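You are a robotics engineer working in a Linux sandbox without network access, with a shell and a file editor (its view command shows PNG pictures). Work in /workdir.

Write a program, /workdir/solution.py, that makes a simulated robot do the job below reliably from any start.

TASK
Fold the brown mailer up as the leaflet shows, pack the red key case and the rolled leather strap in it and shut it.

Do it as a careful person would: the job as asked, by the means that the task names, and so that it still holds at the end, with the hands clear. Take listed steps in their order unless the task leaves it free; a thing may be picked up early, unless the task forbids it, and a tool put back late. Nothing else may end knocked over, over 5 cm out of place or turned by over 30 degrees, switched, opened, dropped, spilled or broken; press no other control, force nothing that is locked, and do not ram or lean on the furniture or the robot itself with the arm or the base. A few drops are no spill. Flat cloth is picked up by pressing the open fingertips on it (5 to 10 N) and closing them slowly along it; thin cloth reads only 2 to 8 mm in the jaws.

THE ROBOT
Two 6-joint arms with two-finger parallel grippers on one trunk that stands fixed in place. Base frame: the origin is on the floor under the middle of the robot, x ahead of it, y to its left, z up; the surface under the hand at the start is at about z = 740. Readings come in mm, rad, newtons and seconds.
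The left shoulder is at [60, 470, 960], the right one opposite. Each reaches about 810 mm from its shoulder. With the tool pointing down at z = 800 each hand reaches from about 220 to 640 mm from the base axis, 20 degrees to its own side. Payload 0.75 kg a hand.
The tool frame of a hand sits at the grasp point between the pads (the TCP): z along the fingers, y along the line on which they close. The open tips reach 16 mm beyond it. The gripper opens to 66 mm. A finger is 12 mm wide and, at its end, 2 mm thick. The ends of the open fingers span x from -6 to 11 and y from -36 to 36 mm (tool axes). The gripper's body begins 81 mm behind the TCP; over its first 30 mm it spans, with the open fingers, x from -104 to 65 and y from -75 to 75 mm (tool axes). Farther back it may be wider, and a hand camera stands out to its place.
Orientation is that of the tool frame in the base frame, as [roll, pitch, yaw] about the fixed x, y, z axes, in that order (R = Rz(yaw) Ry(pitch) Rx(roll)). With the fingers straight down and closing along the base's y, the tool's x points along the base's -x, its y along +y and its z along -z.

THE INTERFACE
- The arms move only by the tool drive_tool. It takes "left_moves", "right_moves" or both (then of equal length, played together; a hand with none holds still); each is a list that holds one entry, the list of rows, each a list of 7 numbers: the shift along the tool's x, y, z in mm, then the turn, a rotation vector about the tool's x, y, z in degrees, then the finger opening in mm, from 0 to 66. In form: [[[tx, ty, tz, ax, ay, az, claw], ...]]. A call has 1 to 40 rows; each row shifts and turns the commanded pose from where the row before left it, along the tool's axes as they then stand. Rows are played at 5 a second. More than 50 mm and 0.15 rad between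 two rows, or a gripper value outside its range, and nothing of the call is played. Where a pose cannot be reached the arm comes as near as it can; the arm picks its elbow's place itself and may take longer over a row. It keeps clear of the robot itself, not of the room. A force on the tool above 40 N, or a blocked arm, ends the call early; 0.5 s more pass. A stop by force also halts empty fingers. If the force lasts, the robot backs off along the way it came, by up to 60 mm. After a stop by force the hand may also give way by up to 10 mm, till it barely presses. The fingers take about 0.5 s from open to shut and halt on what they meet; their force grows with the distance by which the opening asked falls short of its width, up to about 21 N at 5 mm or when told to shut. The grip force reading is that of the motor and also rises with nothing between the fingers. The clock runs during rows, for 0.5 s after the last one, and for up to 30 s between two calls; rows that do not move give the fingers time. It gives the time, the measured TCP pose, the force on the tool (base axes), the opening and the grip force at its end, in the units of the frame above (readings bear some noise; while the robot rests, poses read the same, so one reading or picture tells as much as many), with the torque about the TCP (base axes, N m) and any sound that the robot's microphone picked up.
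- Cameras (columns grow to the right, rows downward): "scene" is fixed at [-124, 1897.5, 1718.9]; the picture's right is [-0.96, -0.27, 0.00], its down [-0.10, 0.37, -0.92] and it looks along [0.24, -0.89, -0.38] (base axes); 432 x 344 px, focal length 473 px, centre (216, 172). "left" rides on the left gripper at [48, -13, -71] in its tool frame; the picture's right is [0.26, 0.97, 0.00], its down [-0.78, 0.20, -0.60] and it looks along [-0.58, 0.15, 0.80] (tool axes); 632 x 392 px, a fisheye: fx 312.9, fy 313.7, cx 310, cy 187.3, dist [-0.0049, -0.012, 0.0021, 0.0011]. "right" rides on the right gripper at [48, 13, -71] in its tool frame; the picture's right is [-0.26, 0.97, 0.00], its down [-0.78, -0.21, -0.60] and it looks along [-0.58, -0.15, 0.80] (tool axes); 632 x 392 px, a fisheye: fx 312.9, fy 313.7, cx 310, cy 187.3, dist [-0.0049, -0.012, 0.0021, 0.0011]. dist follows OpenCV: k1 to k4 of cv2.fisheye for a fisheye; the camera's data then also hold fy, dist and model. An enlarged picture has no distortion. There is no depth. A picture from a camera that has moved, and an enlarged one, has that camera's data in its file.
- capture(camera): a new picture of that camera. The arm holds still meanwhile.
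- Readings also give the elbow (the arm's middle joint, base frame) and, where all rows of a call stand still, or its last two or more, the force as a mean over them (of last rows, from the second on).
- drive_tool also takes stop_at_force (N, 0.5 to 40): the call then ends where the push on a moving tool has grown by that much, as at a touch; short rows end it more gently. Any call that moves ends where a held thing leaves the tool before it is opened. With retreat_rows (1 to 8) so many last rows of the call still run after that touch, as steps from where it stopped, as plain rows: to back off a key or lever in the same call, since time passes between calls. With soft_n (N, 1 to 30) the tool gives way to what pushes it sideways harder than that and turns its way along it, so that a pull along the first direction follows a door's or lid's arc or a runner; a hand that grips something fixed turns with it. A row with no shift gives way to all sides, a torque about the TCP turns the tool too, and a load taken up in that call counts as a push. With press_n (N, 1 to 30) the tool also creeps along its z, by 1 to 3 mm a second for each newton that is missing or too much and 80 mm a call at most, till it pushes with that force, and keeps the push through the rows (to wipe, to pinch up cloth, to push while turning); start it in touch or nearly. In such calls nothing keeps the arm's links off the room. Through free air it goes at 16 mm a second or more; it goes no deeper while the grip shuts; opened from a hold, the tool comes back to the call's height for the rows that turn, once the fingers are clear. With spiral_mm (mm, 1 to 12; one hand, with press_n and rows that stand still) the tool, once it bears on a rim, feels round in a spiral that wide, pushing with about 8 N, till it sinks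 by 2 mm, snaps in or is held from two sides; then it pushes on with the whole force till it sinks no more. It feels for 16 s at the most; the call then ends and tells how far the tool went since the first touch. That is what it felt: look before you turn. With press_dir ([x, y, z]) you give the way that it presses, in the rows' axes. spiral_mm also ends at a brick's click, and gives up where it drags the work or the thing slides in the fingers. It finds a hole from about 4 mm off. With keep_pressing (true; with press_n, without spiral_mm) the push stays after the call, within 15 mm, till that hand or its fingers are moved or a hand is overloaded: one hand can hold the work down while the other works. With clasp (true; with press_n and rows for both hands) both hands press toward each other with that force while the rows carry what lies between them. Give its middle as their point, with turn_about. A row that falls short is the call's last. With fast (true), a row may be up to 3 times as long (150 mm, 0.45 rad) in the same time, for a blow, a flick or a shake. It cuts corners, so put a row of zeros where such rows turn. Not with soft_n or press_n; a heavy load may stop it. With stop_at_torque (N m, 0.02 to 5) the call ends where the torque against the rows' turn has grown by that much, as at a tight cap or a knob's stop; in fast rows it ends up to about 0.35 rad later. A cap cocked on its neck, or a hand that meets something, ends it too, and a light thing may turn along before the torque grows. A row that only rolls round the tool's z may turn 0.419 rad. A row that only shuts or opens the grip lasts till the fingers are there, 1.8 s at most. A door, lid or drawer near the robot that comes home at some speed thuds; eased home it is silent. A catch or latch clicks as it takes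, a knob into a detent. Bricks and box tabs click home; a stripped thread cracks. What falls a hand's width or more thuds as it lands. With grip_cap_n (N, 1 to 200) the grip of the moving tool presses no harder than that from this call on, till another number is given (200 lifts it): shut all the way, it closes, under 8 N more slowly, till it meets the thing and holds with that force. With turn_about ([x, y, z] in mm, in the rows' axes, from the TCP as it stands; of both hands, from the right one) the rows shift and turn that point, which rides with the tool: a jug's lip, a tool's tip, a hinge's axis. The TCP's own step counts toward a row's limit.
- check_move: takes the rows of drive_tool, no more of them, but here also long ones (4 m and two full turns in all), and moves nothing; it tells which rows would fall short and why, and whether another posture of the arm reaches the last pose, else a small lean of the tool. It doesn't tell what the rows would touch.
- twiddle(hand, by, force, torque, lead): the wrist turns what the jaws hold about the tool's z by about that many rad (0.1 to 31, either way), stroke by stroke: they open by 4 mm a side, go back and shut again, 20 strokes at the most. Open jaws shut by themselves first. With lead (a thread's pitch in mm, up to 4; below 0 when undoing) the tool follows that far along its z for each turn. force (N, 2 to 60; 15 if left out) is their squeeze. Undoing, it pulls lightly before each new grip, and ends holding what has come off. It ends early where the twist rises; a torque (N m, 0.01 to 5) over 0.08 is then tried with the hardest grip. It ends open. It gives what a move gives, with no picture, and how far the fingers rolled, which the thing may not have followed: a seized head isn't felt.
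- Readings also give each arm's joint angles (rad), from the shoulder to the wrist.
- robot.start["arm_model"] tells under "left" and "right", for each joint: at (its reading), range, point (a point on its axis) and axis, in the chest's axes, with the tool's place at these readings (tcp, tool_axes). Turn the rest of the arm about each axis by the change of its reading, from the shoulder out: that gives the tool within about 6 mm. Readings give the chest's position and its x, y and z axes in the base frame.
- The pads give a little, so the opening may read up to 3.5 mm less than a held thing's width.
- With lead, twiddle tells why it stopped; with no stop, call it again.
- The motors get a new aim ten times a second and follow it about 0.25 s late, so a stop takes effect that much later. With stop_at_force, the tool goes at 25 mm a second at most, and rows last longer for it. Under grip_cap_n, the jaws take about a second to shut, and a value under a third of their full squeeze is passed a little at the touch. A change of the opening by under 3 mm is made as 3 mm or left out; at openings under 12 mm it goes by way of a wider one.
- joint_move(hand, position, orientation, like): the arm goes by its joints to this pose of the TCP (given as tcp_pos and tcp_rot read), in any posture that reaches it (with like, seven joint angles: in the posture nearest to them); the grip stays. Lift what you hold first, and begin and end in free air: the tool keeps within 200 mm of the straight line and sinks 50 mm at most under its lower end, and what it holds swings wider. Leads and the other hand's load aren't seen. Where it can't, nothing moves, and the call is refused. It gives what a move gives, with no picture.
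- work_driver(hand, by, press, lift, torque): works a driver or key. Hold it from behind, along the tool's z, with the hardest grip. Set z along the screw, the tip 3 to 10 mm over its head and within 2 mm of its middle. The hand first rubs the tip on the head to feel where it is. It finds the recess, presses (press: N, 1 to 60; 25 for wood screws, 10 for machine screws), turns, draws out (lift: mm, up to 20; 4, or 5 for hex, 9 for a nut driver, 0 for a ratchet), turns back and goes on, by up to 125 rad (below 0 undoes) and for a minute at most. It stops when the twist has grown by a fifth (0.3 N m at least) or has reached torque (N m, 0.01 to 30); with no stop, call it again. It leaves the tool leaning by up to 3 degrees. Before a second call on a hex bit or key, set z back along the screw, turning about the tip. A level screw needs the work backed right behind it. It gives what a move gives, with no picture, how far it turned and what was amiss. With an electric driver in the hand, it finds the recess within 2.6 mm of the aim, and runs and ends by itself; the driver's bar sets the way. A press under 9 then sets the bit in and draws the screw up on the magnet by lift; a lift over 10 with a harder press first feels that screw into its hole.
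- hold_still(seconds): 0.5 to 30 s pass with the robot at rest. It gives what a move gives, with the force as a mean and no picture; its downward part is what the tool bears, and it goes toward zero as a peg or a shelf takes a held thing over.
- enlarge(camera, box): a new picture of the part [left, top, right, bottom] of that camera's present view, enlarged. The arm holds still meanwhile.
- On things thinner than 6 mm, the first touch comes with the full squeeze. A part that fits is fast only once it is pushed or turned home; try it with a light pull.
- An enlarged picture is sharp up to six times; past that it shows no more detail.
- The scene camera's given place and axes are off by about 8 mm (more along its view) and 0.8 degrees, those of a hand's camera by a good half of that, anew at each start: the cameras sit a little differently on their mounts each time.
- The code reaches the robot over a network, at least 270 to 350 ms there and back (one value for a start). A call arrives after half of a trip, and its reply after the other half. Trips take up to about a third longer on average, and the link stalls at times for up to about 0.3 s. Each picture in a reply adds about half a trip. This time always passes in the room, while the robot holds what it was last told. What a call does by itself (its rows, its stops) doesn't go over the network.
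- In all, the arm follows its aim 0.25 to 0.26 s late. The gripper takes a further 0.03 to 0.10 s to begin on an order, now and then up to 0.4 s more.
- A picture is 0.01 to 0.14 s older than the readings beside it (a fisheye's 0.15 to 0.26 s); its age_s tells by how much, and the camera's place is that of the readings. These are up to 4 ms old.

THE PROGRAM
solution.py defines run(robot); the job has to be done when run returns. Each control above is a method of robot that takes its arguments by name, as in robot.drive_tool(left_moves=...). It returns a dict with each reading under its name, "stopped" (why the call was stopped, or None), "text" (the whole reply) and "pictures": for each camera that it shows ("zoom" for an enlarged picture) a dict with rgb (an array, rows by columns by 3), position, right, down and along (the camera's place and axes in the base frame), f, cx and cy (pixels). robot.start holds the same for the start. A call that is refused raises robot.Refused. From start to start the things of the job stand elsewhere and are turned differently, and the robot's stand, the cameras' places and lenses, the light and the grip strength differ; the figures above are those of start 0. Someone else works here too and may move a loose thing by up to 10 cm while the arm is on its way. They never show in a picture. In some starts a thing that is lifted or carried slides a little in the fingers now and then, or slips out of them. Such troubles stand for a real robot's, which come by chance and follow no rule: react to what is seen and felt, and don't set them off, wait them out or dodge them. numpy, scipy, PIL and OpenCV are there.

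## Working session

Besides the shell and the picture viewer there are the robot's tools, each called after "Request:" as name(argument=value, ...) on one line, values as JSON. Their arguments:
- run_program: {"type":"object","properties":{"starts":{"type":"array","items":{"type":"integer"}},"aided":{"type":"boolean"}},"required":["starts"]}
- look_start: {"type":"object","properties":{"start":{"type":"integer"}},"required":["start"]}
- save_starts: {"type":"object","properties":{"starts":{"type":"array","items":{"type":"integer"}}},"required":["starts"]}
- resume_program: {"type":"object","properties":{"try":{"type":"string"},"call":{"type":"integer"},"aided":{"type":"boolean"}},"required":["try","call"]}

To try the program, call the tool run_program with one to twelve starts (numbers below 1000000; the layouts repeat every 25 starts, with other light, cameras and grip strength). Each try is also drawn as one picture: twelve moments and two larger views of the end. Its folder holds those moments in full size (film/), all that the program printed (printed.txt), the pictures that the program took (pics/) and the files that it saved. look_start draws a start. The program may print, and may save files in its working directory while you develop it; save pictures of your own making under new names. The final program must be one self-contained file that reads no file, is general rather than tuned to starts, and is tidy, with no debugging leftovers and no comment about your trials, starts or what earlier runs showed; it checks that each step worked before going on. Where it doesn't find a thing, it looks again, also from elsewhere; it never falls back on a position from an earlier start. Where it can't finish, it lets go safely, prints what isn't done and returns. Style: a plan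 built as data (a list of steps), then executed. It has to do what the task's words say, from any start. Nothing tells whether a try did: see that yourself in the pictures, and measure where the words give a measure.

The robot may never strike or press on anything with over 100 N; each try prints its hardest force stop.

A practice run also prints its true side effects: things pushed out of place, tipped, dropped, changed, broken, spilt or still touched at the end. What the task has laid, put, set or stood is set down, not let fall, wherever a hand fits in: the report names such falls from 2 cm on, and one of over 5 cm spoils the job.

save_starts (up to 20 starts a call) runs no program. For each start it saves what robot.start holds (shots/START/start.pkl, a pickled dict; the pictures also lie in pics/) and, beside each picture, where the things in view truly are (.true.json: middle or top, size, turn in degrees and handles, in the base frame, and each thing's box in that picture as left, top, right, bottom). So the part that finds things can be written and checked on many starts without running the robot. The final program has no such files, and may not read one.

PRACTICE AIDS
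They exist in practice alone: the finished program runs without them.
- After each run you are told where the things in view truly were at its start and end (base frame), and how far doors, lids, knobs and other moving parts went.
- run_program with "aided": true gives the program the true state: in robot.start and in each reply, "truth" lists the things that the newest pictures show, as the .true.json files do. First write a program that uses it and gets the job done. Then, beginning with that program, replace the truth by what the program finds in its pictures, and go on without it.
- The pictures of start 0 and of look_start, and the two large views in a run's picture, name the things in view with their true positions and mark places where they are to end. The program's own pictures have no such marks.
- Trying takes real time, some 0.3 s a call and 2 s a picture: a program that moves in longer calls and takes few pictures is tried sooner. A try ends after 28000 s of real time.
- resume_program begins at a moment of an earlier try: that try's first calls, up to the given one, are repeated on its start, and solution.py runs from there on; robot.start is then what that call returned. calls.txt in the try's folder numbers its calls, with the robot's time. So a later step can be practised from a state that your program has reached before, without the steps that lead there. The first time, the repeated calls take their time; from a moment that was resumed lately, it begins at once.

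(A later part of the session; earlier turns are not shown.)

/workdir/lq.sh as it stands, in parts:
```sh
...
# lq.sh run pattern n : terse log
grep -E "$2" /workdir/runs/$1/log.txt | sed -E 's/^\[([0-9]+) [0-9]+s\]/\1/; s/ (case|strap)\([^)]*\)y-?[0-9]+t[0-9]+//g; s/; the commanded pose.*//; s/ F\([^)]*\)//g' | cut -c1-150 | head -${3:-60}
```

Request:
run_program(starts=[43,44,45,46,47,48,49,51,54,66], aided=true)

```text
start 43: the program ran to its end; ended at 1092 s after 465 calls; force stops 0; side effects: none; picture: runs/074_start43/film.png
truly, at the start (base frame, mm): brown mailer middle [330.0, -47.0, 741.0], turned -90.0 degrees; red key case middle [389.0, -404.0, 748.0], turned -60.0 degrees; brown mailer inside top [334.0, -47.0, 743.0], turned -90.0 degrees; rolled leather strap middle [370.0, 283.0, 751.0], turned -90.0 degrees; brown mailer right back ear middle [414.0, -156.0, 741.0], turned to 0.0 degrees (shut 90.0, open 0.0); brown mailer right inner wall middle [330.0, -236.0, 741.0], turned to 0.0 degrees (shut 90.0, open 0.0); brown mailer right wall top middle [330.0, -202.0, 741.0], turned to 0.0 degrees (shut 90.0, open 0.0); brown mailer right outer wall middle [330.0, -167.0, 741.0], turned to -0.0 degrees (shut 90.0, open 0.0); brown mailer left outer wall middle [330.0, 73.0, 741.0], turned to -0.0 degrees (shut 90.0, open 0.0); brown mailer left wall top middle [330.0, 108.0, 741.0], turned to 0.0 degrees (shut 90.0, open 0.0); brown mailer right lid wing middle [500.0, -147.0, 741.0], turned to 0.0 degrees (shut 90.0, open 0.0); brown mailer left inner wall middle [330.0, 142.0, 741.0], turned to 0.0 degrees (shut 90.0, open 0.0); brown mailer left back ear middle [414.0, 62.0, 741.0], turned to 0.0 degrees (shut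 90.0, open 0.0); brown mailer left front ear middle [246.0, 62.0, 741.0], turned to -0.0 degrees (shut 90.0, open 0.0); brown mailer back wall middle [416.0, -47.0, 741.0], turned to -0.0 degrees (shut 90.0, open 0.0); brown mailer right front ear middle [246.0, -156.0, 741.0], turned to -0.0 degrees (shut 90.0, open 0.0)
truly, at the end (base frame, mm): brown mailer right wall top middle [373.0, -98.0, 804.0], turned to 93.3 degrees (shut 90.0, open 0.0); brown mailer left wall top middle [376.0, 73.0, 804.0], turned to 92.2 degrees (shut 90.0, open 0.0); brown mailer right outer wall middle [373.0, -101.0, 773.0], turned to 89.6 degrees (shut 90.0, open 0.0); brown mailer right lid wing middle [374.0, -89.0, 779.0], turned to 92.5 degrees (shut 90.0, open 0.0); brown mailer right inner wall middle [373.0, -94.0, 773.0], turned to 86.1 degrees (shut 90.0, open 0.0); brown mailer left outer wall middle [376.0, 76.0, 773.0], turned to 89.6 degrees (shut 90.0, open 0.0); brown mailer left lid wing middle [377.0, 63.0, 779.0], turned to 92.6 degrees (shut 90.0, open 0.0); brown mailer left inner wall middle [376.0, 69.0, 773.0], turned to 87.1 degrees (shut 90.0, open 0.0); brown mailer lid middle [375.0, -13.0, 802.0], turned to 91.4 degrees (shut 90.0, open 0.0); brown mailer front wall middle [320.0, -12.0, 773.0], turned to 89.3 degrees (shut 90.0, open 0.0)
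truly, parts that move: brown mailer right back ear turns from 90 (shut) to 0 (open) degrees: 0 at the start, -36.9 to 172 on the way, 89.5 at the end; brown mailer right inner wall turns from 90 (shut) to 0 (open) degrees: 0 at the start, 0 to 110.8 on the way, 86.1 at the end; brown mailer right wall top turns from 90 (shut) to 0 (open) degrees: 0 at the start, 0 to 99.3 on the way, 93.3 at the end; brown mailer right outer wall turns from 90 (shut) to 0 (open) degrees: -0 at the start, -0 to 90.5 on the way, 89.6 at the end; brown mailer left outer wall turns from 90 (shut) to 0 (open) degrees: -0 at the start, -0 to 90.5 on the way, 89.6 at the end; brown mailer left wall top turns from 90 (shut) to 0 (open) degrees: 0 at the start, 0 to 94.2 on the way, 92.2 at the end; brown mailer right lid wing turns from 90 (shut) to 0 (open) degrees: 0 at the start, -0.3 to 172 on the way, 92.5 at the end; brown mailer left inner wall turns from 90 (shut) to 0 (open) degrees: 0 at the start, 0 to 113.4 on the way, 87.1 at the end
fold in the left ears: the left jaws read 0.0 mm
  let go at s7 192
  after s7 {'left back ear': 58, 'left front ear': 1}
all done 1091

start 44: the program ran to its end; ended at 1091 s after 468 calls; force stops 0; side effects: none; picture: runs/074_start44/film.png
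truly, at the start (base frame, mm): brown mailer middle [385.0, -118.0, 741.0], turned -116.0 degrees; red key case middle [390.0, -359.0, 748.0], turned 15.0 degrees; brown mailer inside top [389.0, -120.0, 743.0], turned -116.0 degrees; rolled leather strap middle [370.0, 283.0, 751.0], turned -90.0 degrees; brown mailer left front ear middle [356.0, 16.0, 741.0], turned to -0.0 degrees (shut 90.0, open 0.0); brown mailer left outer wall middle [437.0, -10.0, 741.0], turned to -0.0 degrees (shut 90.0, open 0.0); brown mailer left wall top middle [452.0, 21.0, 741.0], turned to 0.0 degrees (shut 90.0, open 0.0); brown mailer left inner wall middle [467.0, 52.0, 741.0], turned to 0.0 degrees (shut 90.0, open 0.0); brown mailer front wall middle [308.0, -81.0, 741.0], turned to 0.0 degrees (shut 90.0, open 0.0); brown mailer right inner wall middle [303.0, -289.0, 741.0], turned to 0.0 degrees (shut 90.0, open 0.0); brown mailer left back ear middle [508.0, -57.0, 741.0], turned to 0.0 degrees (shut 90.0, open 0.0); brown mailer right wall top middle [318.0, -258.0, 741.0], turned to 0.0 degrees (shut 90.0, open 0.0); brown mailer right back ear middle [414.0, -253.0, 741.0], turned to 0.0 degrees (shut 90.0, open 0.0); brown mailer right outer wall middle [333.0, -226.0, 741.0], turned to -0.0 degrees (shut 90.0, open 0.0); brown mailer right lid wing middle [495.0, -282.0, 741.0], turned to 0.0 degrees (shut 90.0, open 0.0); brown mailer back wall middle [462.0, -155.0, 741.0], turned to -0.0 degrees (shut 90.0, open 0.0)
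truly, at the end (base frame, mm): brown mailer right wall top middle [344.0, -126.0, 804.0], turned to 93.2 degrees (shut 90.0, open 0.0); brown mailer left wall top middle [340.0, 45.0, 804.0], turned to 92.0 degrees (shut 90.0, open 0.0); brown mailer right outer wall middle [344.0, -129.0, 773.0], turned to 89.6 degrees (shut 90.0, open 0.0); brown mailer left outer wall middle [340.0, 48.0, 773.0], turned to 89.6 degrees (shut 90.0, open 0.0); brown mailer right lid wing middle [345.0, -116.0, 779.0], turned to 92.8 degrees (shut 90.0, open 0.0); brown mailer right inner wall middle [344.0, -122.0, 773.0], turned to 86.1 degrees (shut 90.0, open 0.0); brown mailer left lid wing middle [341.0, 36.0, 779.0], turned to 91.7 degrees (shut 90.0, open 0.0); brown mailer left inner wall middle [340.0, 41.0, 773.0], turned to 87.4 degrees (shut 90.0, open 0.0); brown mailer front wall middle [288.0, -42.0, 773.0], turned to 89.3 degrees (shut 90.0, open 0.0); brown mailer lid middle [342.0, -41.0, 802.0], turned to 91.4 degrees (shut 90.0, open 0.0)
truly, parts that move: brown mailer left front ear turns from 90 (shut) to 0 (open) degrees: -0 at the start, -36.7 to 172 on the way, 89.5 at the end; brown mailer left outer wall turns from 90 (shut) to 0 (open) degrees: -0 at the start, -0 to 90.5 on the way, 89.6 at the end; brown mailer left wall top turns from 90 (shut) to 0 (open) degrees: 0 at the start, 0 to 94.1 on the way, 92 at the end; brown mailer left inner wall turns from 90 (shut) to 0 (open) degrees: 0 at the start, 0 to 111 on the way, 87.4 at the end; brown mailer front wall turns from 90 (shut) to 0 (open) degrees: 0 at the start, 0 to 149.5 on the way, 89.3 at the end; brown mailer right inner wall turns from 90 (shut) to 0 (open) degrees: 0 at the start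, -0.1 to 108 on the way, 86.1 at the end; brown mailer left back ear turns from 90 (shut) to 0 (open) degrees: 0 at the start, -37.1 to 172 on the way, 89.5 at the end; brown mailer right wall top turns from 90 (shut) to 0 (open) degrees: 0 at the start, -0.1 to 99.2 on the way, 93.2 at the end
  after s17 {'lid': 20}
all done 1090

start 45: the program crashed; ended at 48 s after 23 calls; force stops 0; side effects: none; picture: runs/074_start45/film.png
truly, at the start (base frame, mm): brown mailer middle [382.0, -94.0, 741.0], turned -99.0 degrees; red key case middle [352.0, -435.0, 748.0], turned 48.0 degrees; brown mailer inside top [386.0, -95.0, 743.0], turned -99.0 degrees; rolled leather strap middle [370.0, 283.0, 751.0], turned -90.0 degrees; brown mailer left front ear middle [317.0, 27.0, 741.0], turned to -0.0 degrees (shut 90.0, open 0.0); brown mailer left wall top middle [407.0, 59.0, 741.0], turned to 0.0 degrees (shut 90.0, open 0.0); brown mailer left outer wall middle [402.0, 25.0, 741.0], turned to -0.0 degrees (shut 90.0, open 0.0); brown mailer left inner wall middle [412.0, 93.0, 741.0], turned to 0.0 degrees (shut 90.0, open 0.0); brown mailer right inner wall middle [352.0, -281.0, 741.0], turned to 0.0 degrees (shut 90.0, open 0.0); brown mailer right wall top middle [358.0, -247.0, 741.0], turned to 0.0 degrees (shut 90.0, open 0.0); brown mailer right outer wall middle [363.0, -212.0, 741.0], turned to -0.0 degrees (shut 90.0, open 0.0); brown mailer right back ear middle [448.0, -215.0, 741.0], turned to 0.0 degrees (shut 90.0, open 0.0); brown mailer left back ear middle [483.0, 0.0, 741.0], turned to 0.0 degrees (shut 90.0, open 0.0); brown mailer front wall middle [298.0, -80.0, 741.0], turned to 0.0 degrees (shut 90.0, open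 0.0); brown mailer right front ear middle [282.0, -188.0, 741.0], turned to -0.0 degrees (shut 90.0, open 0.0); brown mailer right lid wing middle [534.0, -220.0, 741.0], turned to 0.0 degrees (shut 90.0, open 0.0)
truly, at the end (base frame, mm): brown mailer middle [382.0, -94.0, 741.0], turned -99.0 degrees; red key case middle [352.0, -435.0, 748.0], turned 48.0 degrees; brown mailer inside top [386.0, -95.0, 743.0], turned -99.0 degrees; rolled leather strap middle [370.0, 283.0, 751.0], turned -90.0 degrees; brown mailer front wall middle [298.0, -80.0, 741.0], turned to 0.0 degrees (shut 90.0, open 0.0); brown mailer left outer wall middle [402.0, 25.0, 741.0], turned to -0.0 degrees (shut 90.0, open 0.0); brown mailer left front ear middle [317.0, 27.0, 741.0], turned to -0.0 degrees (shut 90.0, open 0.0); brown mailer left wall top middle [407.0, 59.0, 741.0], turned to 0.0 degrees (shut 90.0, open 0.0); brown mailer left back ear middle [483.0, 0.0, 741.0], turned to 0.0 degrees (shut 90.0, open 0.0); brown mailer back wall middle [467.0, -107.0, 741.0], turned to -0.0 degrees (shut 90.0, open 0.0); brown mailer left inner wall middle [412.0, 93.0, 741.0], turned to 0.0 degrees (shut 90.0, open 0.0); brown mailer right front ear middle [282.0, -188.0, 741.0], turned to -0.0 degrees (shut 90.0, open 0.0); brown mailer right inner wall middle [352.0, -281.0, 741.0], turned to 0.0 degrees (shut 90.0, open 0.0); brown mailer right outer wall middle [363.0, -212.0, 741.0], turned to -0.0 degrees (shut 90.0, open 0.0); brown mailer right wall top middle [358.0, -247.0, 741.0], turned to 0.0 degrees (shut 90.0, open 0.0); brown mailer right back ear middle [448.0, -215.0, 741.0], turned to 0.0 degrees (shut 90.0, open 0.0)
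truly, parts that move: brown mailer left front ear turns from 90 (shut) to 0 (open) degrees: -0 at the start, -0 to -0 on the way, -0 at the end; brown mailer left wall top turns from 90 (shut) to 0 (open) degrees: 0 at the start, 0 to 0 on the way, 0 at the end; brown mailer left outer wall turns from 90 (shut) to 0 (open) degrees: -0 at the start, -0 to -0 on the way, -0 at the end; brown mailer left inner wall turns from 90 (shut) to 0 (open) degrees: 0 at the start, 0 to 0 on the way, 0 at the end; brown mailer right inner wall turns from 90 (shut) to 0 (open) degrees: 0 at the start, 0 to 0 on the way, 0 at the end; brown mailer right wall top turns from 90 (shut) to 0 (open) degrees: 0 at the start, 0 to 0 on the way, 0 at the end; brown mailer right outer wall turns from 90 (shut) to 0 (open) degrees: -0 at the start, -0 to -0 on the way, -0 at the end; brown mailer right back ear turns from 90 (shut) to 0 (open) degrees: 0 at the start, 0 to 0 on the way, 0 at the end
Traceback (most recent call last):
  File "solution.py", line 1504, in run
    job = Aided(Rig(Spy(robot))); job.begin(); go(job)
                                  ~~~~~~~~~^^
  File "solution.py", line 1491, in begin
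    Job.begin(s); box = s.frames['mailer']
    ~~~~~~~~~^^^
  File "solution.py", line 1251, in begin
    box = self.frames['mailer'] = survey(self.rig)
                                  ~~~~~~^^^^^^^^^^
  File "solution.py", line 646, in survey
    rig.follow({hand: [(pose, 66)]}, pace=40, rest=2)
    ~~~~~~~~~~^^^^^^^^^^^^^^^^^^^^^^^^^^^^^^^^^^^^^^^
  File "solution.py", line 268, in follow
    self.play({h: s[1:] for h, s in stops.items()}, rest)
    ~~~~~~~~~^^^^^^^^^^^^^^^^^^^^^^^^^^^^^^^^^^^^^^^^^^^^
  File "solution.py", line 310, in play
    self.call(self.robot.drive_tool, stops, **lists)
    ~~~~~~~~~^^^^^^^^^^^^^^^^^^^^^^^^^^^^^^^^^^^^^^^
  File "solution.py", line 253, in call
    raise Trouble('the move was refused: %s' % refusal) from None
<run_path>.Trouble: the move was refused: row 1 steps farther than a row can; nothing moved

start 46: the program ran to its end; ended at 1052 s after 454 calls; force stops 0; side effects: none; picture: runs/074_start46/film.png
truly, at the start (base frame, mm): brown mailer middle [327.0, -90.0, 741.0], turned -85.0 degrees; red key case middle [386.0, -374.0, 748.0], turned -114.0 degrees; brown mailer inside top [331.0, -89.0, 743.0], turned -85.0 degrees; rolled leather strap middle [370.0, 283.0, 751.0], turned -90.0 degrees; brown mailer left wall top middle [314.0, 65.0, 741.0], turned to 0.0 degrees (shut 90.0, open 0.0); brown mailer left outer wall middle [317.0, 30.0, 741.0], turned to -0.0 degrees (shut 90.0, open 0.0); brown mailer left inner wall middle [310.0, 99.0, 741.0], turned to 0.0 degrees (shut 90.0, open 0.0); brown mailer left front ear middle [234.0, 11.0, 741.0], turned to -0.0 degrees (shut 90.0, open 0.0); brown mailer right wall top middle [341.0, -244.0, 741.0], turned to 0.0 degrees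 (shut 90.0, open 0.0); brown mailer right outer wall middle [338.0, -209.0, 741.0], turned to -0.0 degrees (shut 90.0, open 0.0); brown mailer right inner wall middle [344.0, -278.0, 741.0], turned to 0.0 degrees (shut 90.0, open 0.0); brown mailer left back ear middle [401.0, 26.0, 741.0], turned to 0.0 degrees (shut 90.0, open 0.0); brown mailer right back ear middle [421.0, -190.0, 741.0], turned to 0.0 degrees (shut 90.0, open 0.0); brown mailer right front ear middle [253.0, -205.0, 741.0], turned to -0.0 degrees (shut 90.0, open 0.0); brown mailer front wall middle [243.0, -97.0, 741.0], turned to 0.0 degrees (shut 90.0, open 0.0); brown mailer back wall middle [413.0, -82.0, 741.0], turned to -0.0 degrees (shut 90.0, open 0.0)
truly, at the end (base frame, mm): brown mailer right wall top middle [378.0, -102.0, 804.0], turned to 93.3 degrees (shut 90.0, open 0.0); brown mailer left wall top middle [380.0, 68.0, 804.0], turned to 92.2 degrees (shut 90.0, open 0.0); brown mailer right outer wall middle [378.0, -105.0, 773.0], turned to 89.6 degrees (shut 90.0, open 0.0); brown mailer left outer wall middle [380.0, 72.0, 773.0], turned to 89.6 degrees (shut 90.0, open 0.0); brown mailer right lid wing middle [380.0, -93.0, 779.0], turned to 93.4 degrees (shut 90.0, open 0.0); brown mailer right inner wall middle [379.0, -98.0, 773.0], turned to 86.1 degrees (shut 90.0, open 0.0); brown mailer left lid wing middle [381.0, 59.0, 779.0], turned to 92.5 degrees (shut 90.0, open 0.0); brown mailer left inner wall middle [380.0, 64.0, 773.0], turned to 87.1 degrees (shut 90.0, open 0.0); brown mailer front wall middle [325.0, -17.0, 773.0], turned to 89.2 degrees (shut 90.0, open 0.0); brown mailer lid middle [379.0, -17.0, 802.0], turned to 91.3 degrees (shut 90.0, open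 0.0)
truly, parts that move: brown mailer left wall top turns from 90 (shut) to 0 (open) degrees: 0 at the start, 0 to 94.2 on the way, 92.2 at the end; brown mailer left outer wall turns from 90 (shut) to 0 (open) degrees: -0 at the start, -0 to 90.5 on the way, 89.6 at the end; brown mailer left inner wall turns from 90 (shut) to 0 (open) degrees: 0 at the start, 0 to 111.4 on the way, 87.1 at the end; brown mailer left front ear turns from 90 (shut) to 0 (open) degrees: -0 at the start, -36.7 to 172 on the way, 89.5 at the end; brown mailer right wall top turns from 90 (shut) to 0 (open) degrees: 0 at the start, -0.1 to 99.3 on the way, 93.3 at the end; brown mailer right outer wall turns from 90 (shut) to 0 (open) degrees: -0 at the start, -0 to 90.5 on the way, 89.6 at the end; brown mailer right inner wall turns from 90 (shut) to 0 (open) degrees: 0 at the start, 0 to 109.1 on the way, 86.1 at the end; brown mailer left back ear turns from 90 (shut) to 0 (open) degrees: 0 at the start, -37.1 to 172 on the way, 89.5 at the end
  after s1 {'right back ear': 7}
all done 1051

start 47: the program ran to its end; ended at 1078 s after 453 calls; force stops 0; side effects: none; picture: runs/074_start47/film.png
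truly, at the start (base frame, mm): brown mailer middle [358.0, -102.0, 741.0], turned -111.0 degrees; red key case middle [359.0, -364.0, 748.0], turned 178.0 degrees; brown mailer inside top [362.0, -103.0, 743.0], turned -111.0 degrees; rolled leather strap middle [370.0, 283.0, 751.0], turned -90.0 degrees; brown mailer right outer wall middle [314.0, -213.0, 741.0], turned to -0.0 degrees (shut 90.0, open 0.0); brown mailer right wall top middle [301.0, -246.0, 741.0], turned to 0.0 degrees (shut 90.0, open 0.0); brown mailer right back ear middle [397.0, -234.0, 741.0], turned to 0.0 degrees (shut 90.0, open 0.0); brown mailer right inner wall middle [289.0, -278.0, 741.0], turned to 0.0 degrees (shut 90.0, open 0.0); brown mailer left front ear middle [319.0, 30.0, 741.0], turned to -0.0 degrees (shut 90.0, open 0.0); brown mailer front wall middle [279.0, -71.0, 741.0], turned to 0.0 degrees (shut 90.0, open 0.0); brown mailer right front ear middle [240.0, -172.0, 741.0], turned to -0.0 degrees (shut 90.0, open 0.0); brown mailer right lid wing middle [479.0, -257.0, 741.0], turned to 0.0 degrees (shut 90.0, open 0.0); brown mailer back wall middle [438.0, -133.0, 741.0], turned to -0.0 degrees (shut 90.0, open 0.0); brown mailer left outer wall middle [402.0, 10.0, 741.0], turned to -0.0 degrees (shut 90.0, open 0.0); brown mailer left wall top middle [415.0, 43.0, 741.0], turned to 0.0 degrees (shut 90.0, open 0.0); brown mailer left inner wall middle [427.0, 74.0, 741.0], turned to 0.0 degrees (shut 90.0, open 0.0)
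truly, at the end (base frame, mm): brown mailer right wall top middle [369.0, -88.0, 804.0], turned to 93.3 degrees (shut 90.0, open 0.0); brown mailer left wall top middle [370.0, 82.0, 804.0], turned to 92.6 degrees (shut 90.0, open 0.0); brown mailer right outer wall middle [369.0, -91.0, 773.0], turned to 89.6 degrees (shut 90.0, open 0.0); brown mailer right lid wing middle [370.0, -79.0, 779.0], turned to 92.5 degrees (shut 90.0, open 0.0); brown mailer right inner wall middle [369.0, -84.0, 773.0], turned to 86.1 degrees (shut 90.0, open 0.0); brown mailer left outer wall middle [370.0, 86.0, 773.0], turned to 89.6 degrees (shut 90.0, open 0.0); brown mailer left lid wing middle [371.0, 73.0, 779.0], turned to 92.4 degrees (shut 90.0, open 0.0); brown mailer left inner wall middle [370.0, 78.0, 773.0], turned to 86.7 degrees (shut 90.0, open 0.0); brown mailer lid middle [370.0, -3.0, 802.0], turned to 91.4 degrees (shut 90.0, open 0.0); brown mailer front wall middle [315.0, -3.0, 773.0], turned to 89.2 degrees (shut 90.0, open 0.0)
truly, parts that move: brown mailer right outer wall turns from 90 (shut) to 0 (open) degrees: -0 at the start, -0.1 to 90.5 on the way, 89.6 at the end; brown mailer right wall top turns from 90 (shut) to 0 (open) degrees: 0 at the start, 0 to 99.1 on the way, 93.3 at the end; brown mailer right back ear turns from 90 (shut) to 0 (open) degrees: 0 at the start, -37.9 to 172 on the way, 89.5 at the end; brown mailer right inner wall turns from 90 (shut) to 0 (open) degrees: 0 at the start, 0 to 109.8 on the way, 86.1 at the end; brown mailer left front ear turns from 90 (shut) to 0 (open) degrees: -0 at the start, -36.9 to 172 on the way, 89.5 at the end; brown mailer front wall turns from 90 (shut) to 0 (open) degrees: 0 at the start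, 0 to 150 on the way, 89.2 at the end; brown mailer right front ear turns from 90 (shut) to 0 (open) degrees: -0 at the start, -37.2 to 172 on the way, 89.5 at the end; brown mailer right lid wing turns from 90 (shut) to 0 (open) degrees: 0 at the start, -0.8 to 172 on the way, 92.5 at the end
pack the leather strap: the leather strap is not where it was
  let go at s13 332
  after s13 {'leather strap': 0}
pack the leather strap: the leather strap is not where it was
  let go at s13 340
  after s13 {'leather strap': 0}
all done 1076

start 48: the program ran to its end; ended at 1034 s after 447 calls; force stops 0; side effects: none; picture: runs/074_start48/film.png
truly, at the start (base frame, mm): brown mailer middle [343.0, -90.0, 741.0], turned -76.0 degrees; red key case middle [363.0, -431.0, 748.0], turned -175.0 degrees; brown mailer inside top [347.0, -89.0, 743.0], turned -76.0 degrees; rolled leather strap middle [370.0, 283.0, 751.0], turned -90.0 degrees; brown mailer left wall top middle [306.0, 60.0, 741.0], turned to 0.0 degrees (shut 90.0, open 0.0); brown mailer left outer wall middle [315.0, 26.0, 741.0], turned to -0.0 degrees (shut 90.0, open 0.0); brown mailer left inner wall middle [298.0, 93.0, 741.0], turned to 0.0 degrees (shut 90.0, open 0.0); brown mailer left back ear middle [399.0, 36.0, 741.0], turned to 0.0 degrees (shut 90.0, open 0.0); brown mailer left front ear middle [236.0, -5.0, 741.0], turned to -0.0 degrees (shut 90.0, open 0.0); brown mailer left lid wing middle [484.0, 48.0, 741.0], turned to 0.0 degrees (shut 90.0, open 0.0); brown mailer back wall middle [427.0, -70.0, 741.0], turned to -0.0 degrees (shut 90.0, open 0.0); brown mailer right outer wall middle [372.0, -207.0, 741.0], turned to -0.0 degrees (shut 90.0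, open 0.0); brown mailer right wall top middle [381.0, -241.0, 741.0], turned to 0.0 degrees (shut 90.0, open 0.0); brown mailer front wall middle [261.0, -111.0, 741.0], turned to 0.0 degrees (shut 90.0, open 0.0); brown mailer right front ear middle [288.0, -216.0, 741.0], turned to -0.0 degrees (shut 90.0, open 0.0); brown mailer right inner wall middle [389.0, -274.0, 741.0], turned to 0.0 degrees (shut 90.0, open 0.0)
truly, at the end (base frame, mm): brown mailer left wall top middle [364.0, 74.0, 804.0], turned to 92.6 degrees (shut 90.0, open 0.0); brown mailer right wall top middle [371.0, -97.0, 804.0], turned to 93.2 degrees (shut 90.0, open 0.0); brown mailer left outer wall middle [364.0, 77.0, 773.0], turned to 89.6 degrees (shut 90.0, open 0.0); brown mailer right outer wall middle [371.0, -100.0, 773.0], turned to 89.6 degrees (shut 90.0, open 0.0); brown mailer left lid wing middle [366.0, 64.0, 779.0], turned to 92.7 degrees (shut 90.0, open 0.0); brown mailer right lid wing middle [371.0, -87.0, 779.0], turned to 93.3 degrees (shut 90.0, open 0.0); brown mailer left inner wall middle [365.0, 70.0, 773.0], turned to 86.7 degrees (shut 90.0, open 0.0); brown mailer right inner wall middle [370.0, -93.0, 773.0], turned to 86.1 degrees (shut 90.0, open 0.0); brown mailer front wall middle [313.0, -13.0, 773.0], turned to 89.2 degrees (shut 90.0, open 0.0); brown mailer lid middle [368.0, -12.0, 802.0], turned to 91.3 degrees (shut 90.0, open 0.0)
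truly, parts that move: brown mailer left wall top turns from 90 (shut) to 0 (open) degrees: 0 at the start, 0 to 94.2 on the way, 92.6 at the end; brown mailer left outer wall turns from 90 (shut) to 0 (open) degrees: -0 at the start, -0 to 90.5 on the way, 89.6 at the end; brown mailer left inner wall turns from 90 (shut) to 0 (open) degrees: 0 at the start, 0 to 111.3 on the way, 86.7 at the end; brown mailer left back ear turns from 90 (shut) to 0 (open) degrees: 0 at the start, -37.2 to 172 on the way, 89.5 at the end; brown mailer left front ear turns from 90 (shut) to 0 (open) degrees: -0 at the start, -37.3 to 172 on the way, 89.5 at the end; brown mailer left lid wing turns from 90 (shut) to 0 (open) degrees: 0 at the start, -10.4 to 172 on the way, 92.7 at the end; brown mailer back wall turns from 90 (shut) to 0 (open) degrees: -0 at the start, -0 to 150 on the way, 91.2 at the end; brown mailer right outer wall turns from 90 (shut) to 0 (open) degrees: -0 at the start, -0 to 90.5 on the way, 89.6 at the end
all done 1033

start 49: the program ran to its end; ended at 1052 s after 440 calls; force stops 0; side effects: none; picture: runs/074_start49/film.png
truly, at the start (base frame, mm): brown mailer middle [314.0, -87.0, 741.0], turned -84.0 degrees; red key case middle [360.0, -377.0, 748.0], turned -26.0 degrees; brown mailer inside top [318.0, -86.0, 743.0], turned -84.0 degrees; rolled leather strap middle [370.0, 283.0, 751.0], turned -90.0 degrees; brown mailer left inner wall middle [294.0, 101.0, 741.0], turned to 0.0 degrees (shut 90.0, open 0.0); brown mailer left wall top middle [298.0, 67.0, 741.0], turned to 0.0 degrees (shut 90.0, open 0.0); brown mailer left outer wall middle [301.0, 32.0, 741.0], turned to -0.0 degrees (shut 90.0, open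 0.0); brown mailer left back ear middle [386.0, 30.0, 741.0], turned to 0.0 degrees (shut 90.0, open 0.0); brown mailer left lid wing middle [472.0, 30.0, 741.0], turned to 0.0 degrees (shut 90.0, open 0.0); brown mailer left front ear middle [219.0, 13.0, 741.0], turned to -0.0 degrees (shut 90.0, open 0.0); brown mailer back wall middle [399.0, -78.0, 741.0], turned to -0.0 degrees (shut 90.0, open 0.0); brown mailer lid middle [482.0, -70.0, 741.0], turned to -0.0 degrees (shut 90.0, open 0.0); brown mailer front wall middle [229.0, -96.0, 741.0], turned to 0.0 degrees (shut 90.0, open 0.0); brown mailer right inner wall middle [333.0, -275.0, 741.0], turned to 0.0 degrees (shut 90.0, open 0.0); brown mailer tuck flap middle [562.0, -62.0, 741.0], turned to -0.0 degrees (shut 90.0, open 0.0); brown mailer right wall top middle [329.0, -241.0, 741.0], turned to 0.0 degrees (shut 90.0, open 0.0)
truly, at the end (base frame, mm): brown mailer left wall top middle [382.0, 70.0, 804.0], turned to 92.5 degrees (shut 90.0, open 0.0); brown mailer right wall top middle [383.0, -101.0, 804.0], turned to 93.3 degrees (shut 90.0, open 0.0); brown mailer left outer wall middle [382.0, 73.0, 773.0], turned to 89.6 degrees (shut 90.0, open 0.0); brown mailer right outer wall middle [383.0, -104.0, 773.0], turned to 89.6 degrees (shut 90.0, open 0.0); brown mailer left lid wing middle [384.0, 60.0, 779.0], turned to 92.8 degrees (shut 90.0, open 0.0); brown mailer left inner wall middle [382.0, 66.0, 773.0], turned to 86.9 degrees (shut 90.0, open 0.0); brown mailer right lid wing middle [384.0, -92.0, 779.0], turned to 92.5 degrees (shut 90.0, open 0.0); brown mailer right inner wall middle [383.0, -97.0, 773.0], turned to 86.0 degrees (shut 90.0, open 0.0); brown mailer lid middle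 [383.0, -16.0, 802.0], turned to 91.5 degrees (shut 90.0, open 0.0); brown mailer front wall middle [328.0, -16.0, 773.0], turned to 89.3 degrees (shut 90.0, open 0.0)
truly, parts that move: brown mailer left inner wall turns from 90 (shut) to 0 (open) degrees: 0 at the start, 0 to 111.7 on the way, 86.9 at the end; brown mailer left wall top turns from 90 (shut) to 0 (open) degrees: 0 at the start, 0 to 94.2 on the way, 92.5 at the end; brown mailer left outer wall turns from 90 (shut) to 0 (open) degrees: -0 at the start, -0 to 90.5 on the way, 89.6 at the end; brown mailer left back ear turns from 90 (shut) to 0 (open) degrees: 0 at the start, -36.6 to 172 on the way, 89.5 at the end; brown mailer left lid wing turns from 90 (shut) to 0 (open) degrees: 0 at the start, -10.1 to 172 on the way, 92.8 at the end; brown mailer left front ear turns from 90 (shut) to 0 (open) degrees: -0 at the start, -37 to 172 on the way, 89.5 at the end; brown mailer back wall turns from 90 (shut) to 0 (open) degrees: -0 at the start, -0 to 149.9 on the way, 91.1 at the end; brown mailer lid turns from 90 (shut) to 0 (open) degrees: -0 at the start, -1 to 91.5 on the way, 91.5 at the end
all done 1050

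start 51: the program ran to its end; ended at 947 s after 391 calls; force stops 0; side effects: none; picture: runs/074_start51/film.png
truly, at the start (base frame, mm): brown mailer middle [312.0, -113.0, 741.0], turned -57.0 degrees; red key case middle [308.0, -436.0, 748.0], turned -81.0 degrees; brown mailer inside top [315.0, -111.0, 743.0], turned -57.0 degrees; rolled leather strap middle [320.0, 283.0, 751.0], turned -90.0 degrees; brown mailer left back ear middle [323.0, 24.0, 741.0], turned to 0.0 degrees (shut 90.0, open 0.0); brown mailer left outer wall middle [247.0, -12.0, 741.0], turned to -0.0 degrees (shut 90.0, open 0.0); brown mailer left wall top middle [228.0, 17.0, 741.0], turned to 0.0 degrees (shut 90.0, open 0.0); brown mailer left inner wall middle [209.0, 46.0, 741.0], turned to 0.0 degrees (shut 90.0, open 0.0); brown mailer right inner wall middle [415.0, -272.0, 741.0], turned to 0.0 degrees (shut 90.0, open 0.0); brown mailer right wall top middle [396.0, -243.0, 741.0], turned to 0.0 degrees (shut 90.0, open 0.0); brown mailer left lid wing middle [400.0, 63.0, 741.0], turned to 0.0 degrees (shut 90.0, open 0.0); brown mailer back wall middle [384.0, -67.0, 741.0], turned to -0.0 degrees (shut 90.0, open 0.0); brown mailer left front ear middle [182.0, -68.0, 741.0], turned to -0.0 degrees (shut 90.0, open 0.0); brown mailer right front ear middle [301.0, -250.0, 741.0], turned to -0.0 degrees (shut 90.0, open 0.0); brown mailer right outer wall middle [377.0, -214.0, 741.0], turned to -0.0 degrees (shut 90.0, open 0.0); brown mailer lid middle [454.0, -21.0, 741.0], turned to -0.0 degrees (shut 90.0, open 0.0)
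truly, at the end (base frame, mm): brown mailer middle [374.0, -8.0, 741.0], turned -89.0 degrees; red key case middle [377.0, -45.0, 751.0], turned 180.0 degrees; brown mailer inside top [378.0, -8.0, 743.0], turned -89.0 degrees; rolled leather strap middle [346.0, 200.0, 751.0], turned -83.0 degrees; brown mailer left lid wing middle [428.0, 93.0, 857.0], turned to 0.1 degrees (shut 90.0, open 0.0); brown mailer left wall top middle [373.0, 77.0, 804.0], turned to 92.4 degrees (shut 90.0, open 0.0); brown mailer right lid wing middle [431.0, -108.0, 857.0], turned to 0.7 degrees (shut 90.0, open 0.0); brown mailer right wall top middle [375.0, -94.0, 804.0], turned to 93.4 degrees (shut 90.0, open 0.0); brown mailer left outer wall middle [373.0, 80.0, 773.0], turned to 89.6 degrees (shut 90.0, open 0.0); brown mailer left inner wall middle [373.0, 73.0, 773.0], turned to 86.9 degrees (shut 90.0, open 0.0); brown mailer right outer wall middle [375.0, -97.0, 773.0], turned to 89.6 degrees (shut 90.0, open 0.0); brown mailer right inner wall middle [375.0, -90.0, 773.0], turned to 85.9 degrees (shut 90.0, open 0.0); brown mailer tuck flap middle [432.0, -8.0, 937.0], turned to -0.0 degrees (shut 90.0, open 0.0); brown mailer front wall middle [320.0, -9.0, 773.0], turned to 89.3 degrees (shut 90.0, open 0.0); brown mailer lid middle [430.0, -8.0, 857.0], turned to -0.7 degrees (shut 90.0, open 0.0); brown mailer back wall middle [428.0, -8.0, 773.0], turned to 89.4 degrees (shut 90.0, open 0.0)
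truly, parts that move: brown mailer left back ear turns from 90 (shut) to 0 (open) degrees: 0 at the start, -37 to 172 on the way, 89.5 at the end; brown mailer left outer wall turns from 90 (shut) to 0 (open) degrees: -0 at the start, -0 to 90.5 on the way, 89.6 at the end; brown mailer left wall top turns from 90 (shut) to 0 (open) degrees: 0 at the start, -0.1 to 94.2 on the way, 92.4 at the end; brown mailer left inner wall turns from 90 (shut) to 0 (open) degrees: 0 at the start, 0 to 115 on the way, 86.9 at the end; brown mailer right inner wall turns from 90 (shut) to 0 (open) degrees: 0 at the start, 0 to 106.9 on the way, 85.9 at the end; brown mailer right wall top turns from 90 (shut) to 0 (open) degrees: 0 at the start, 0 to 99.3 on the way, 93.4 at the end; brown mailer left lid wing turns from 90 (shut) to 0 (open) degrees: 0 at the start, 0 to 0.2 on the way, 0.1 at the end; brown mailer back wall turns from 90 (shut) to 0 (open) degrees: -0 at the start, -0 to 150 on the way, 89.4 at the end
pack the leather strap: the leather strap is not where it was
  let go at s13 347
  after s13 {'leather strap': 0}
pack the leather strap: the leather strap is not where it was
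  let go at s13 355
  after s13 {'leather strap': 0}
pack the leather strap: cannot see the leather strap on the table
  let go at s13 363
  after s13 {'leather strap': 0}
pack the leather strap: cannot see the leather strap on the table
  let go at s13 371
  after s13 {'leather strap': 0}
pack the leather strap: cannot see the leather strap on the table
  let go at s13 379
  after s13 {'leather strap': 0}
pack the leather strap: the leather strap is not where it was
  let go at s13 387
  after s13 {'leather strap': 0}
  let go at s13 391
GAVE UP at 13 cannot pack the leather strap

start 54: the program ran to its end; ended at 1069 s after 453 calls; force stops 0; side effects: none; picture: runs/074_start54/film.png
truly, at the start (base frame, mm): brown mailer middle [367.0, -119.0, 741.0], turned -107.0 degrees; red key case middle [349.0, -371.0, 748.0], turned -9.0 degrees; brown mailer inside top [370.0, -120.0, 743.0], turned -107.0 degrees; rolled leather strap middle [370.0, 283.0, 751.0], turned -90.0 degrees; brown mailer right back ear middle [416.0, -247.0, 741.0], turned to 0.0 degrees (shut 90.0, open 0.0); brown mailer right wall top middle [322.0, -267.0, 741.0], turned to 0.0 degrees (shut 90.0, open 0.0); brown mailer right outer wall middle [332.0, -234.0, 741.0], turned to -0.0 degrees (shut 90.0, open 0.0); brown mailer right inner wall middle [312.0, -300.0, 741.0], turned to 0.0 degrees (shut 90.0, open 0.0); brown mailer left inner wall middle [421.0, 63.0, 741.0], turned to 0.0 degrees (shut 90.0, open 0.0); brown mailer left front ear middle [317.0, 10.0, 741.0], turned to -0.0 degrees (shut 90.0, open 0.0); brown mailer left wall top middle [411.0, 30.0, 741.0], turned to 0.0 degrees (shut 90.0, open 0.0); brown mailer right lid wing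 middle [500.0, -263.0, 741.0], turned to 0.0 degrees (shut 90.0, open 0.0); brown mailer left outer wall middle [401.0, -4.0, 741.0], turned to -0.0 degrees (shut 90.0, open 0.0); brown mailer back wall middle [449.0, -143.0, 741.0], turned to -0.0 degrees (shut 90.0, open 0.0); brown mailer right front ear middle [255.0, -199.0, 741.0], turned to -0.0 degrees (shut 90.0, open 0.0); brown mailer lid middle [529.0, -167.0, 741.0], turned to -0.0 degrees (shut 90.0, open 0.0)
truly, at the end (base frame, mm): brown mailer right wall top middle [383.0, -105.0, 804.0], turned to 93.3 degrees (shut 90.0, open 0.0); brown mailer left wall top middle [390.0, 65.0, 804.0], turned to 92.2 degrees (shut 90.0, open 0.0); brown mailer right outer wall middle [383.0, -108.0, 773.0], turned to 89.6 degrees (shut 90.0, open 0.0); brown mailer right lid wing middle [384.0, -95.0, 779.0], turned to 93.6 degrees (shut 90.0, open 0.0); brown mailer left outer wall middle [390.0, 69.0, 773.0], turned to 89.6 degrees (shut 90.0, open 0.0); brown mailer right inner wall middle [383.0, -101.0, 773.0], turned to 86.1 degrees (shut 90.0, open 0.0); brown mailer left lid wing middle [390.0, 56.0, 779.0], turned to 92.8 degrees (shut 90.0, open 0.0); brown mailer left inner wall middle [389.0, 61.0, 773.0], turned to 87.1 degrees (shut 90.0, open 0.0); brown mailer lid middle [387.0, -20.0, 802.0], turned to 91.3 degrees (shut 90.0, open 0.0); brown mailer front wall middle [332.0, -18.0, 773.0], turned to 89.3 degrees (shut 90.0, open 0.0)
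truly, parts that move: brown mailer right back ear turns from 90 (shut) to 0 (open) degrees: 0 at the start, -37.3 to 172 on the way, 89.5 at the end; brown mailer right wall top turns from 90 (shut) to 0 (open) degrees: 0 at the start, 0 to 99.2 on the way, 93.3 at the end; brown mailer right outer wall turns from 90 (shut) to 0 (open) degrees: -0 at the start, -0 to 90.5 on the way, 89.6 at the end; brown mailer right inner wall turns from 90 (shut) to 0 (open) degrees: 0 at the start, 0 to 108.3 on the way, 86.1 at the end; brown mailer left inner wall turns from 90 (shut) to 0 (open) degrees: 0 at the start, 0 to 112.3 on the way, 87.1 at the end; brown mailer left front ear turns from 90 (shut) to 0 (open) degrees: -0 at the start, -37.8 to 172 on the way, 89.5 at the end; brown mailer left wall top turns from 90 (shut) to 0 (open) degrees: 0 at the start, 0 to 94.2 on the way, 92.2 at the end; brown mailer right lid wing turns from 90 (shut) to 0 (open) degrees: 0 at the start, -1 to 172 on the way, 93.6 at the end
pack the leather strap: the leather strap is not where it was
  let go at s13 344
  after s13 {'leather strap': 0}
all done 1068

start 66: the program ran to its end; ended at 1225 s after 515 calls; force stops 0; side effects: none; picture: runs/074_start66/film.png
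truly, at the start (base frame, mm): brown mailer middle [367.0, -99.0, 741.0], turned -127.0 degrees; red key case middle [331.0, -417.0, 748.0], turned 5.0 degrees; brown mailer inside top [370.0, -101.0, 743.0], turned -127.0 degrees; rolled leather strap middle [370.0, 283.0, 751.0], turned -90.0 degrees; brown mailer right back ear middle [370.0, -236.0, 741.0], turned to 0.0 degrees (shut 90.0, open 0.0); brown mailer right inner wall middle [254.0, -251.0, 741.0], turned to 0.0 degrees (shut 90.0, open 0.0); brown mailer right wall top middle [275.0, -223.0, 741.0], turned to 0.0 degrees (shut 90.0, open 0.0); brown mailer right lid wing middle [444.0, -281.0, 741.0], turned to 0.0 degrees (shut 90.0, open 0.0); brown mailer right outer wall middle [296.0, -195.0, 741.0], turned to -0.0 degrees (shut 90.0, open 0.0); brown mailer left front ear middle [364.0, 38.0, 741.0], turned to -0.0 degrees (shut 90.0, open 0.0); brown mailer front wall middle [299.0, -48.0, 741.0], turned to 0.0 degrees (shut 90.0, open 0.0); brown mailer back wall middle [436.0, -150.0, 741.0], turned to -0.0 degrees (shut 90.0, open 0.0); brown mailer lid middle [503.0, -200.0, 741.0], turned to -0.0 degrees (shut 90.0, open 0.0); brown mailer right front ear middle [235.0, -136.0, 741.0], turned to -0.0 degrees (shut 90.0, open 0.0); brown mailer left outer wall middle [439.0, -3.0, 741.0], turned to -0.0 degrees (shut 90.0, open 0.0); brown mailer left wall top middle [460.0, 25.0, 741.0], turned to 0.0 degrees (shut 90.0, open 0.0)
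truly, at the end (base frame, mm): brown mailer right wall top middle [378.0, -102.0, 804.0], turned to 93.4 degrees (shut 90.0, open 0.0); brown mailer left wall top middle [375.0, 69.0, 804.0], turned to 92.7 degrees (shut 90.0, open 0.0); brown mailer right outer wall middle [378.0, -105.0, 773.0], turned to 89.6 degrees (shut 90.0, open 0.0); brown mailer left outer wall middle [375.0, 72.0, 773.0], turned to 89.6 degrees (shut 90.0, open 0.0); brown mailer right lid wing middle [379.0, -93.0, 779.0], turned to 92.3 degrees (shut 90.0, open 0.0); brown mailer right inner wall middle [378.0, -98.0, 773.0], turned to 86.0 degrees (shut 90.0, open 0.0); brown mailer left lid wing middle [376.0, 60.0, 779.0], turned to 92.1 degrees (shut 90.0, open 0.0); brown mailer left inner wall middle [375.0, 65.0, 773.0], turned to 86.6 degrees (shut 90.0, open 0.0); brown mailer lid middle [377.0, -17.0, 802.0], turned to 91.4 degrees (shut 90.0, open 0.0); brown mailer front wall middle [322.0, -17.0, 773.0], turned to 89.3 degrees (shut 90.0, open 0.0)
truly, parts that move: brown mailer right back ear turns from 90 (shut) to 0 (open) degrees: 0 at the start, -36.3 to 172 on the way, 89.5 at the end; brown mailer right inner wall turns from 90 (shut) to 0 (open) degrees: 0 at the start, 0 to 109.1 on the way, 86 at the end; brown mailer right wall top turns from 90 (shut) to 0 (open) degrees: 0 at the start, 0 to 99.3 on the way, 93.4 at the end; brown mailer right lid wing turns from 90 (shut) to 0 (open) degrees: 0 at the start, 0 to 172 on the way, 92.3 at the end; brown mailer right outer wall turns from 90 (shut) to 0 (open) degrees: -0 at the start, -0 to 90.5 on the way, 89.6 at the end; brown mailer left front ear turns from 90 (shut) to 0 (open) degrees: -0 at the start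, -37 to 172 on the way, 89.5 at the end; brown mailer front wall turns from 90 (shut) to 0 (open) degrees: 0 at the start, 0 to 149.7 on the way, 89.3 at the end; brown mailer back wall turns from 90 (shut) to 0 (open) degrees: -0 at the start, -0 to 149.5 on the way, 91.1 at the end
  after q0 {'yaw': -8}
  after s0 {'left back ear': 0}
  after s1 {'right back ear': 3}
fold in the left ears: the left jaws read 0.0 mm
  let go at s7 230
  after s7 {'left back ear': 59, 'left front ear': 0}
all done 1224
```

```bash
cd /workdir; for s in 47 51 54; do echo "-- $s"; grep -E 'SEEK leather|s13 .*strap\(' runs/074_start$s/log.txt | sed -E 's/ \|.*//; s/array//' | cut -c1-140 | head -22; done; sed -n '/^def survey/,$p' vis.py
```

```text
-- 47
  SEEK leather strap {'x': 468, 'y': 559, 'yaw': 51} true (([376.4, 271.2, 751. ]), -88.0)
  SEEK leather strap {'x': 385, 'y': 276, 'yaw': 11} true (([376.4, 271.2, 751. ]), -88.0)
  SEEK leather strap {'x': 468, 'y': 559, 'yaw': 42} true (([376.4, 271.2, 751. ]), -88.0)
  SEEK leather strap {'x': 386, 'y': 275, 'yaw': 82} true (([376.4, 271.2, 751. ]), -88.0)
  SEEK leather strap {'x': 384, 'y': 273, 'yaw': 41} true (([376.4, 271.2, 751. ]), -88.0)
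  SEEK leather strap {'x': 384, 'y': 273, 'yaw': 10} true (([376.4, 271.2, 751. ]), -88.0)
  SEEK leather strap {'x': 384, 'y': 273, 'yaw': 20} true (([376.4, 271.2, 751. ]), -88.0)
[353 847s] s13 6p  strap(369 282 11)y-87t0
[354 849s] s13 7p  strap(372 280 52)y-88t1
[356 860s] s13 8t  strap(350 168 102)y11t1
[359 866s] s13 9e  strap(381 30 97)y11t12
[362 871s] s13 10e  strap(382 29 33)y12t12
[363 872s] s13 11p  strap(382 30 23)y12t12
[364 874s] s13 12p  strap(382 31 14)y12t0
-- 51
  SEEK leather strap {'x': 325, 'y': 280, 'yaw': 20} true (([321.5, 278.6, 751. ]), -90.0)
[346 808s] s13 1t  strap(334 237 11)y-83t0
  SEEK leather strap {'x': 340, 'y': 227, 'yaw': 83} true (([347.5, 195.6, 751. ]), -83.0)
  SEEK leather strap {'x': 438, 'y': 564, 'yaw': 69} true (([347.5, 195.6, 751. ]), -83.0)
  SEEK leather strap {'x': 500, 'y': 576, 'yaw': 12} true (([347.5, 195.6, 751. ]), -83.0)
  SEEK leather strap {'x': 438, 'y': 566, 'yaw': 18} true (([347.5, 195.6, 751. ]), -83.0)
  SEEK leather strap None true (([347.5, 195.6, 751. ]), -83.0)
  SEEK leather strap {'x': 437, 'y': 564, 'yaw': 59} true (([347.5, 195.6, 751. ]), -83.0)
  SEEK leather strap None true (([347.5, 195.6, 751. ]), -83.0)
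  SEEK leather strap {'x': 438, 'y': 566, 'yaw': 38} true (([347.5, 195.6, 751. ]), -83.0)
  SEEK leather strap None true (([347.5, 195.6, 751. ]), -83.0)
  SEEK leather strap {'x': 439, 'y': 565, 'yaw': 26} true (([347.5, 195.6, 751. ]), -83.0)
  SEEK leather strap {'x': 503, 'y': 577, 'yaw': 37} true (([347.5, 195.6, 751. ]), -83.0)
-- 54
  SEEK leather strap {'x': 359, 'y': 293, 'yaw': 22} true (([366.8, 291.6, 751. ]), -90.0)
  SEEK leather strap {'x': 360, 'y': 291, 'yaw': 80} true (([366.8, 291.6, 751. ]), -90.0)
[343 808s] s13 3e  strap(414 227 11)y-95t0
  SEEK leather strap {'x': 403, 'y': 236, 'yaw': 76} true (([410.8, 235.6, 751. ]), -95.0)
  SEEK leather strap {'x': 403, 'y': 238, 'yaw': 70} true (([410.8, 235.6, 751. ]), -95.0)
  SEEK leather strap {'x': 404, 'y': 236, 'yaw': 10} true (([410.8, 235.6, 751. ]), -95.0)
  SEEK leather strap {'x': 403, 'y': 236, 'yaw': 60} true (([410.8, 235.6, 751. ]), -95.0)
[356 839s] s13 6p  strap(410 225 11)y-95t0
[357 840s] s13 7p  strap(411 225 50)y-95t0
[359 852s] s13 8t  strap(365 144 103)y-29t1
[363 859s] s13 9e  strap(392 3 99)y-29t12
[365 862s] s13 10e  strap(392 4 33)y-29t12
[366 864s] s13 11p  strap(391 5 20)y-29t13
[367 866s] s13 12p  strap(391 6 14)y-29t0
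def survey(rig):
    """Finds the flat blank, and learns the arms' errors from pictures of it; begins anew if they don't agree."""
    rig.follow({h: [(park_pose(h), 66)] for h in HANDS}, pace=40)
    box = frame((350, -100, TABLE))
    for _ in range(3):
        sightings, misfit = [], np.inf
        for hand in HANDS[::-1]:
            arm, s = rig.arms[hand], SIDE[hand]
            for azimuth, tilt, spin, distance, (u, v) in SURVEY:
                target = carry(box, (u, s * v, 0))
                own = np.degrees(np.arctan2(*(target - arm.shoulder)[1::-1]))
                pose = look_pose(hand, target, distance, aim(own - s * azimuth, tilt, s * spin))
                while arm.stretch(pose) > 585:
                    pose[:2, 3] -= 5 * rz(own)[:2, 0]
                rig.follow({hand: [(pose, 66)]}, pace=40, rest=2)
                rig.learn([hand])
                view = rig.picture(hand)
                seen = fit_blank(view, box, 7) if sightings else None
                if seen is None:
                    seen = fit_blank(view, search_blank(view), 4)
                if seen is not None:
                    sightings.append((view, seen))
                    box, misfit = calibrate(rig.arms, sightings, box)
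            rig.follow({hand: [(park_pose(hand), 66)]}, pace=40)
        survey.info = misfit, sightings
        if misfit < 1.3 and len(sightings) > 1.5 * len(SURVEY):
            return box
    raise Trouble('cannot find the flat blank')
```

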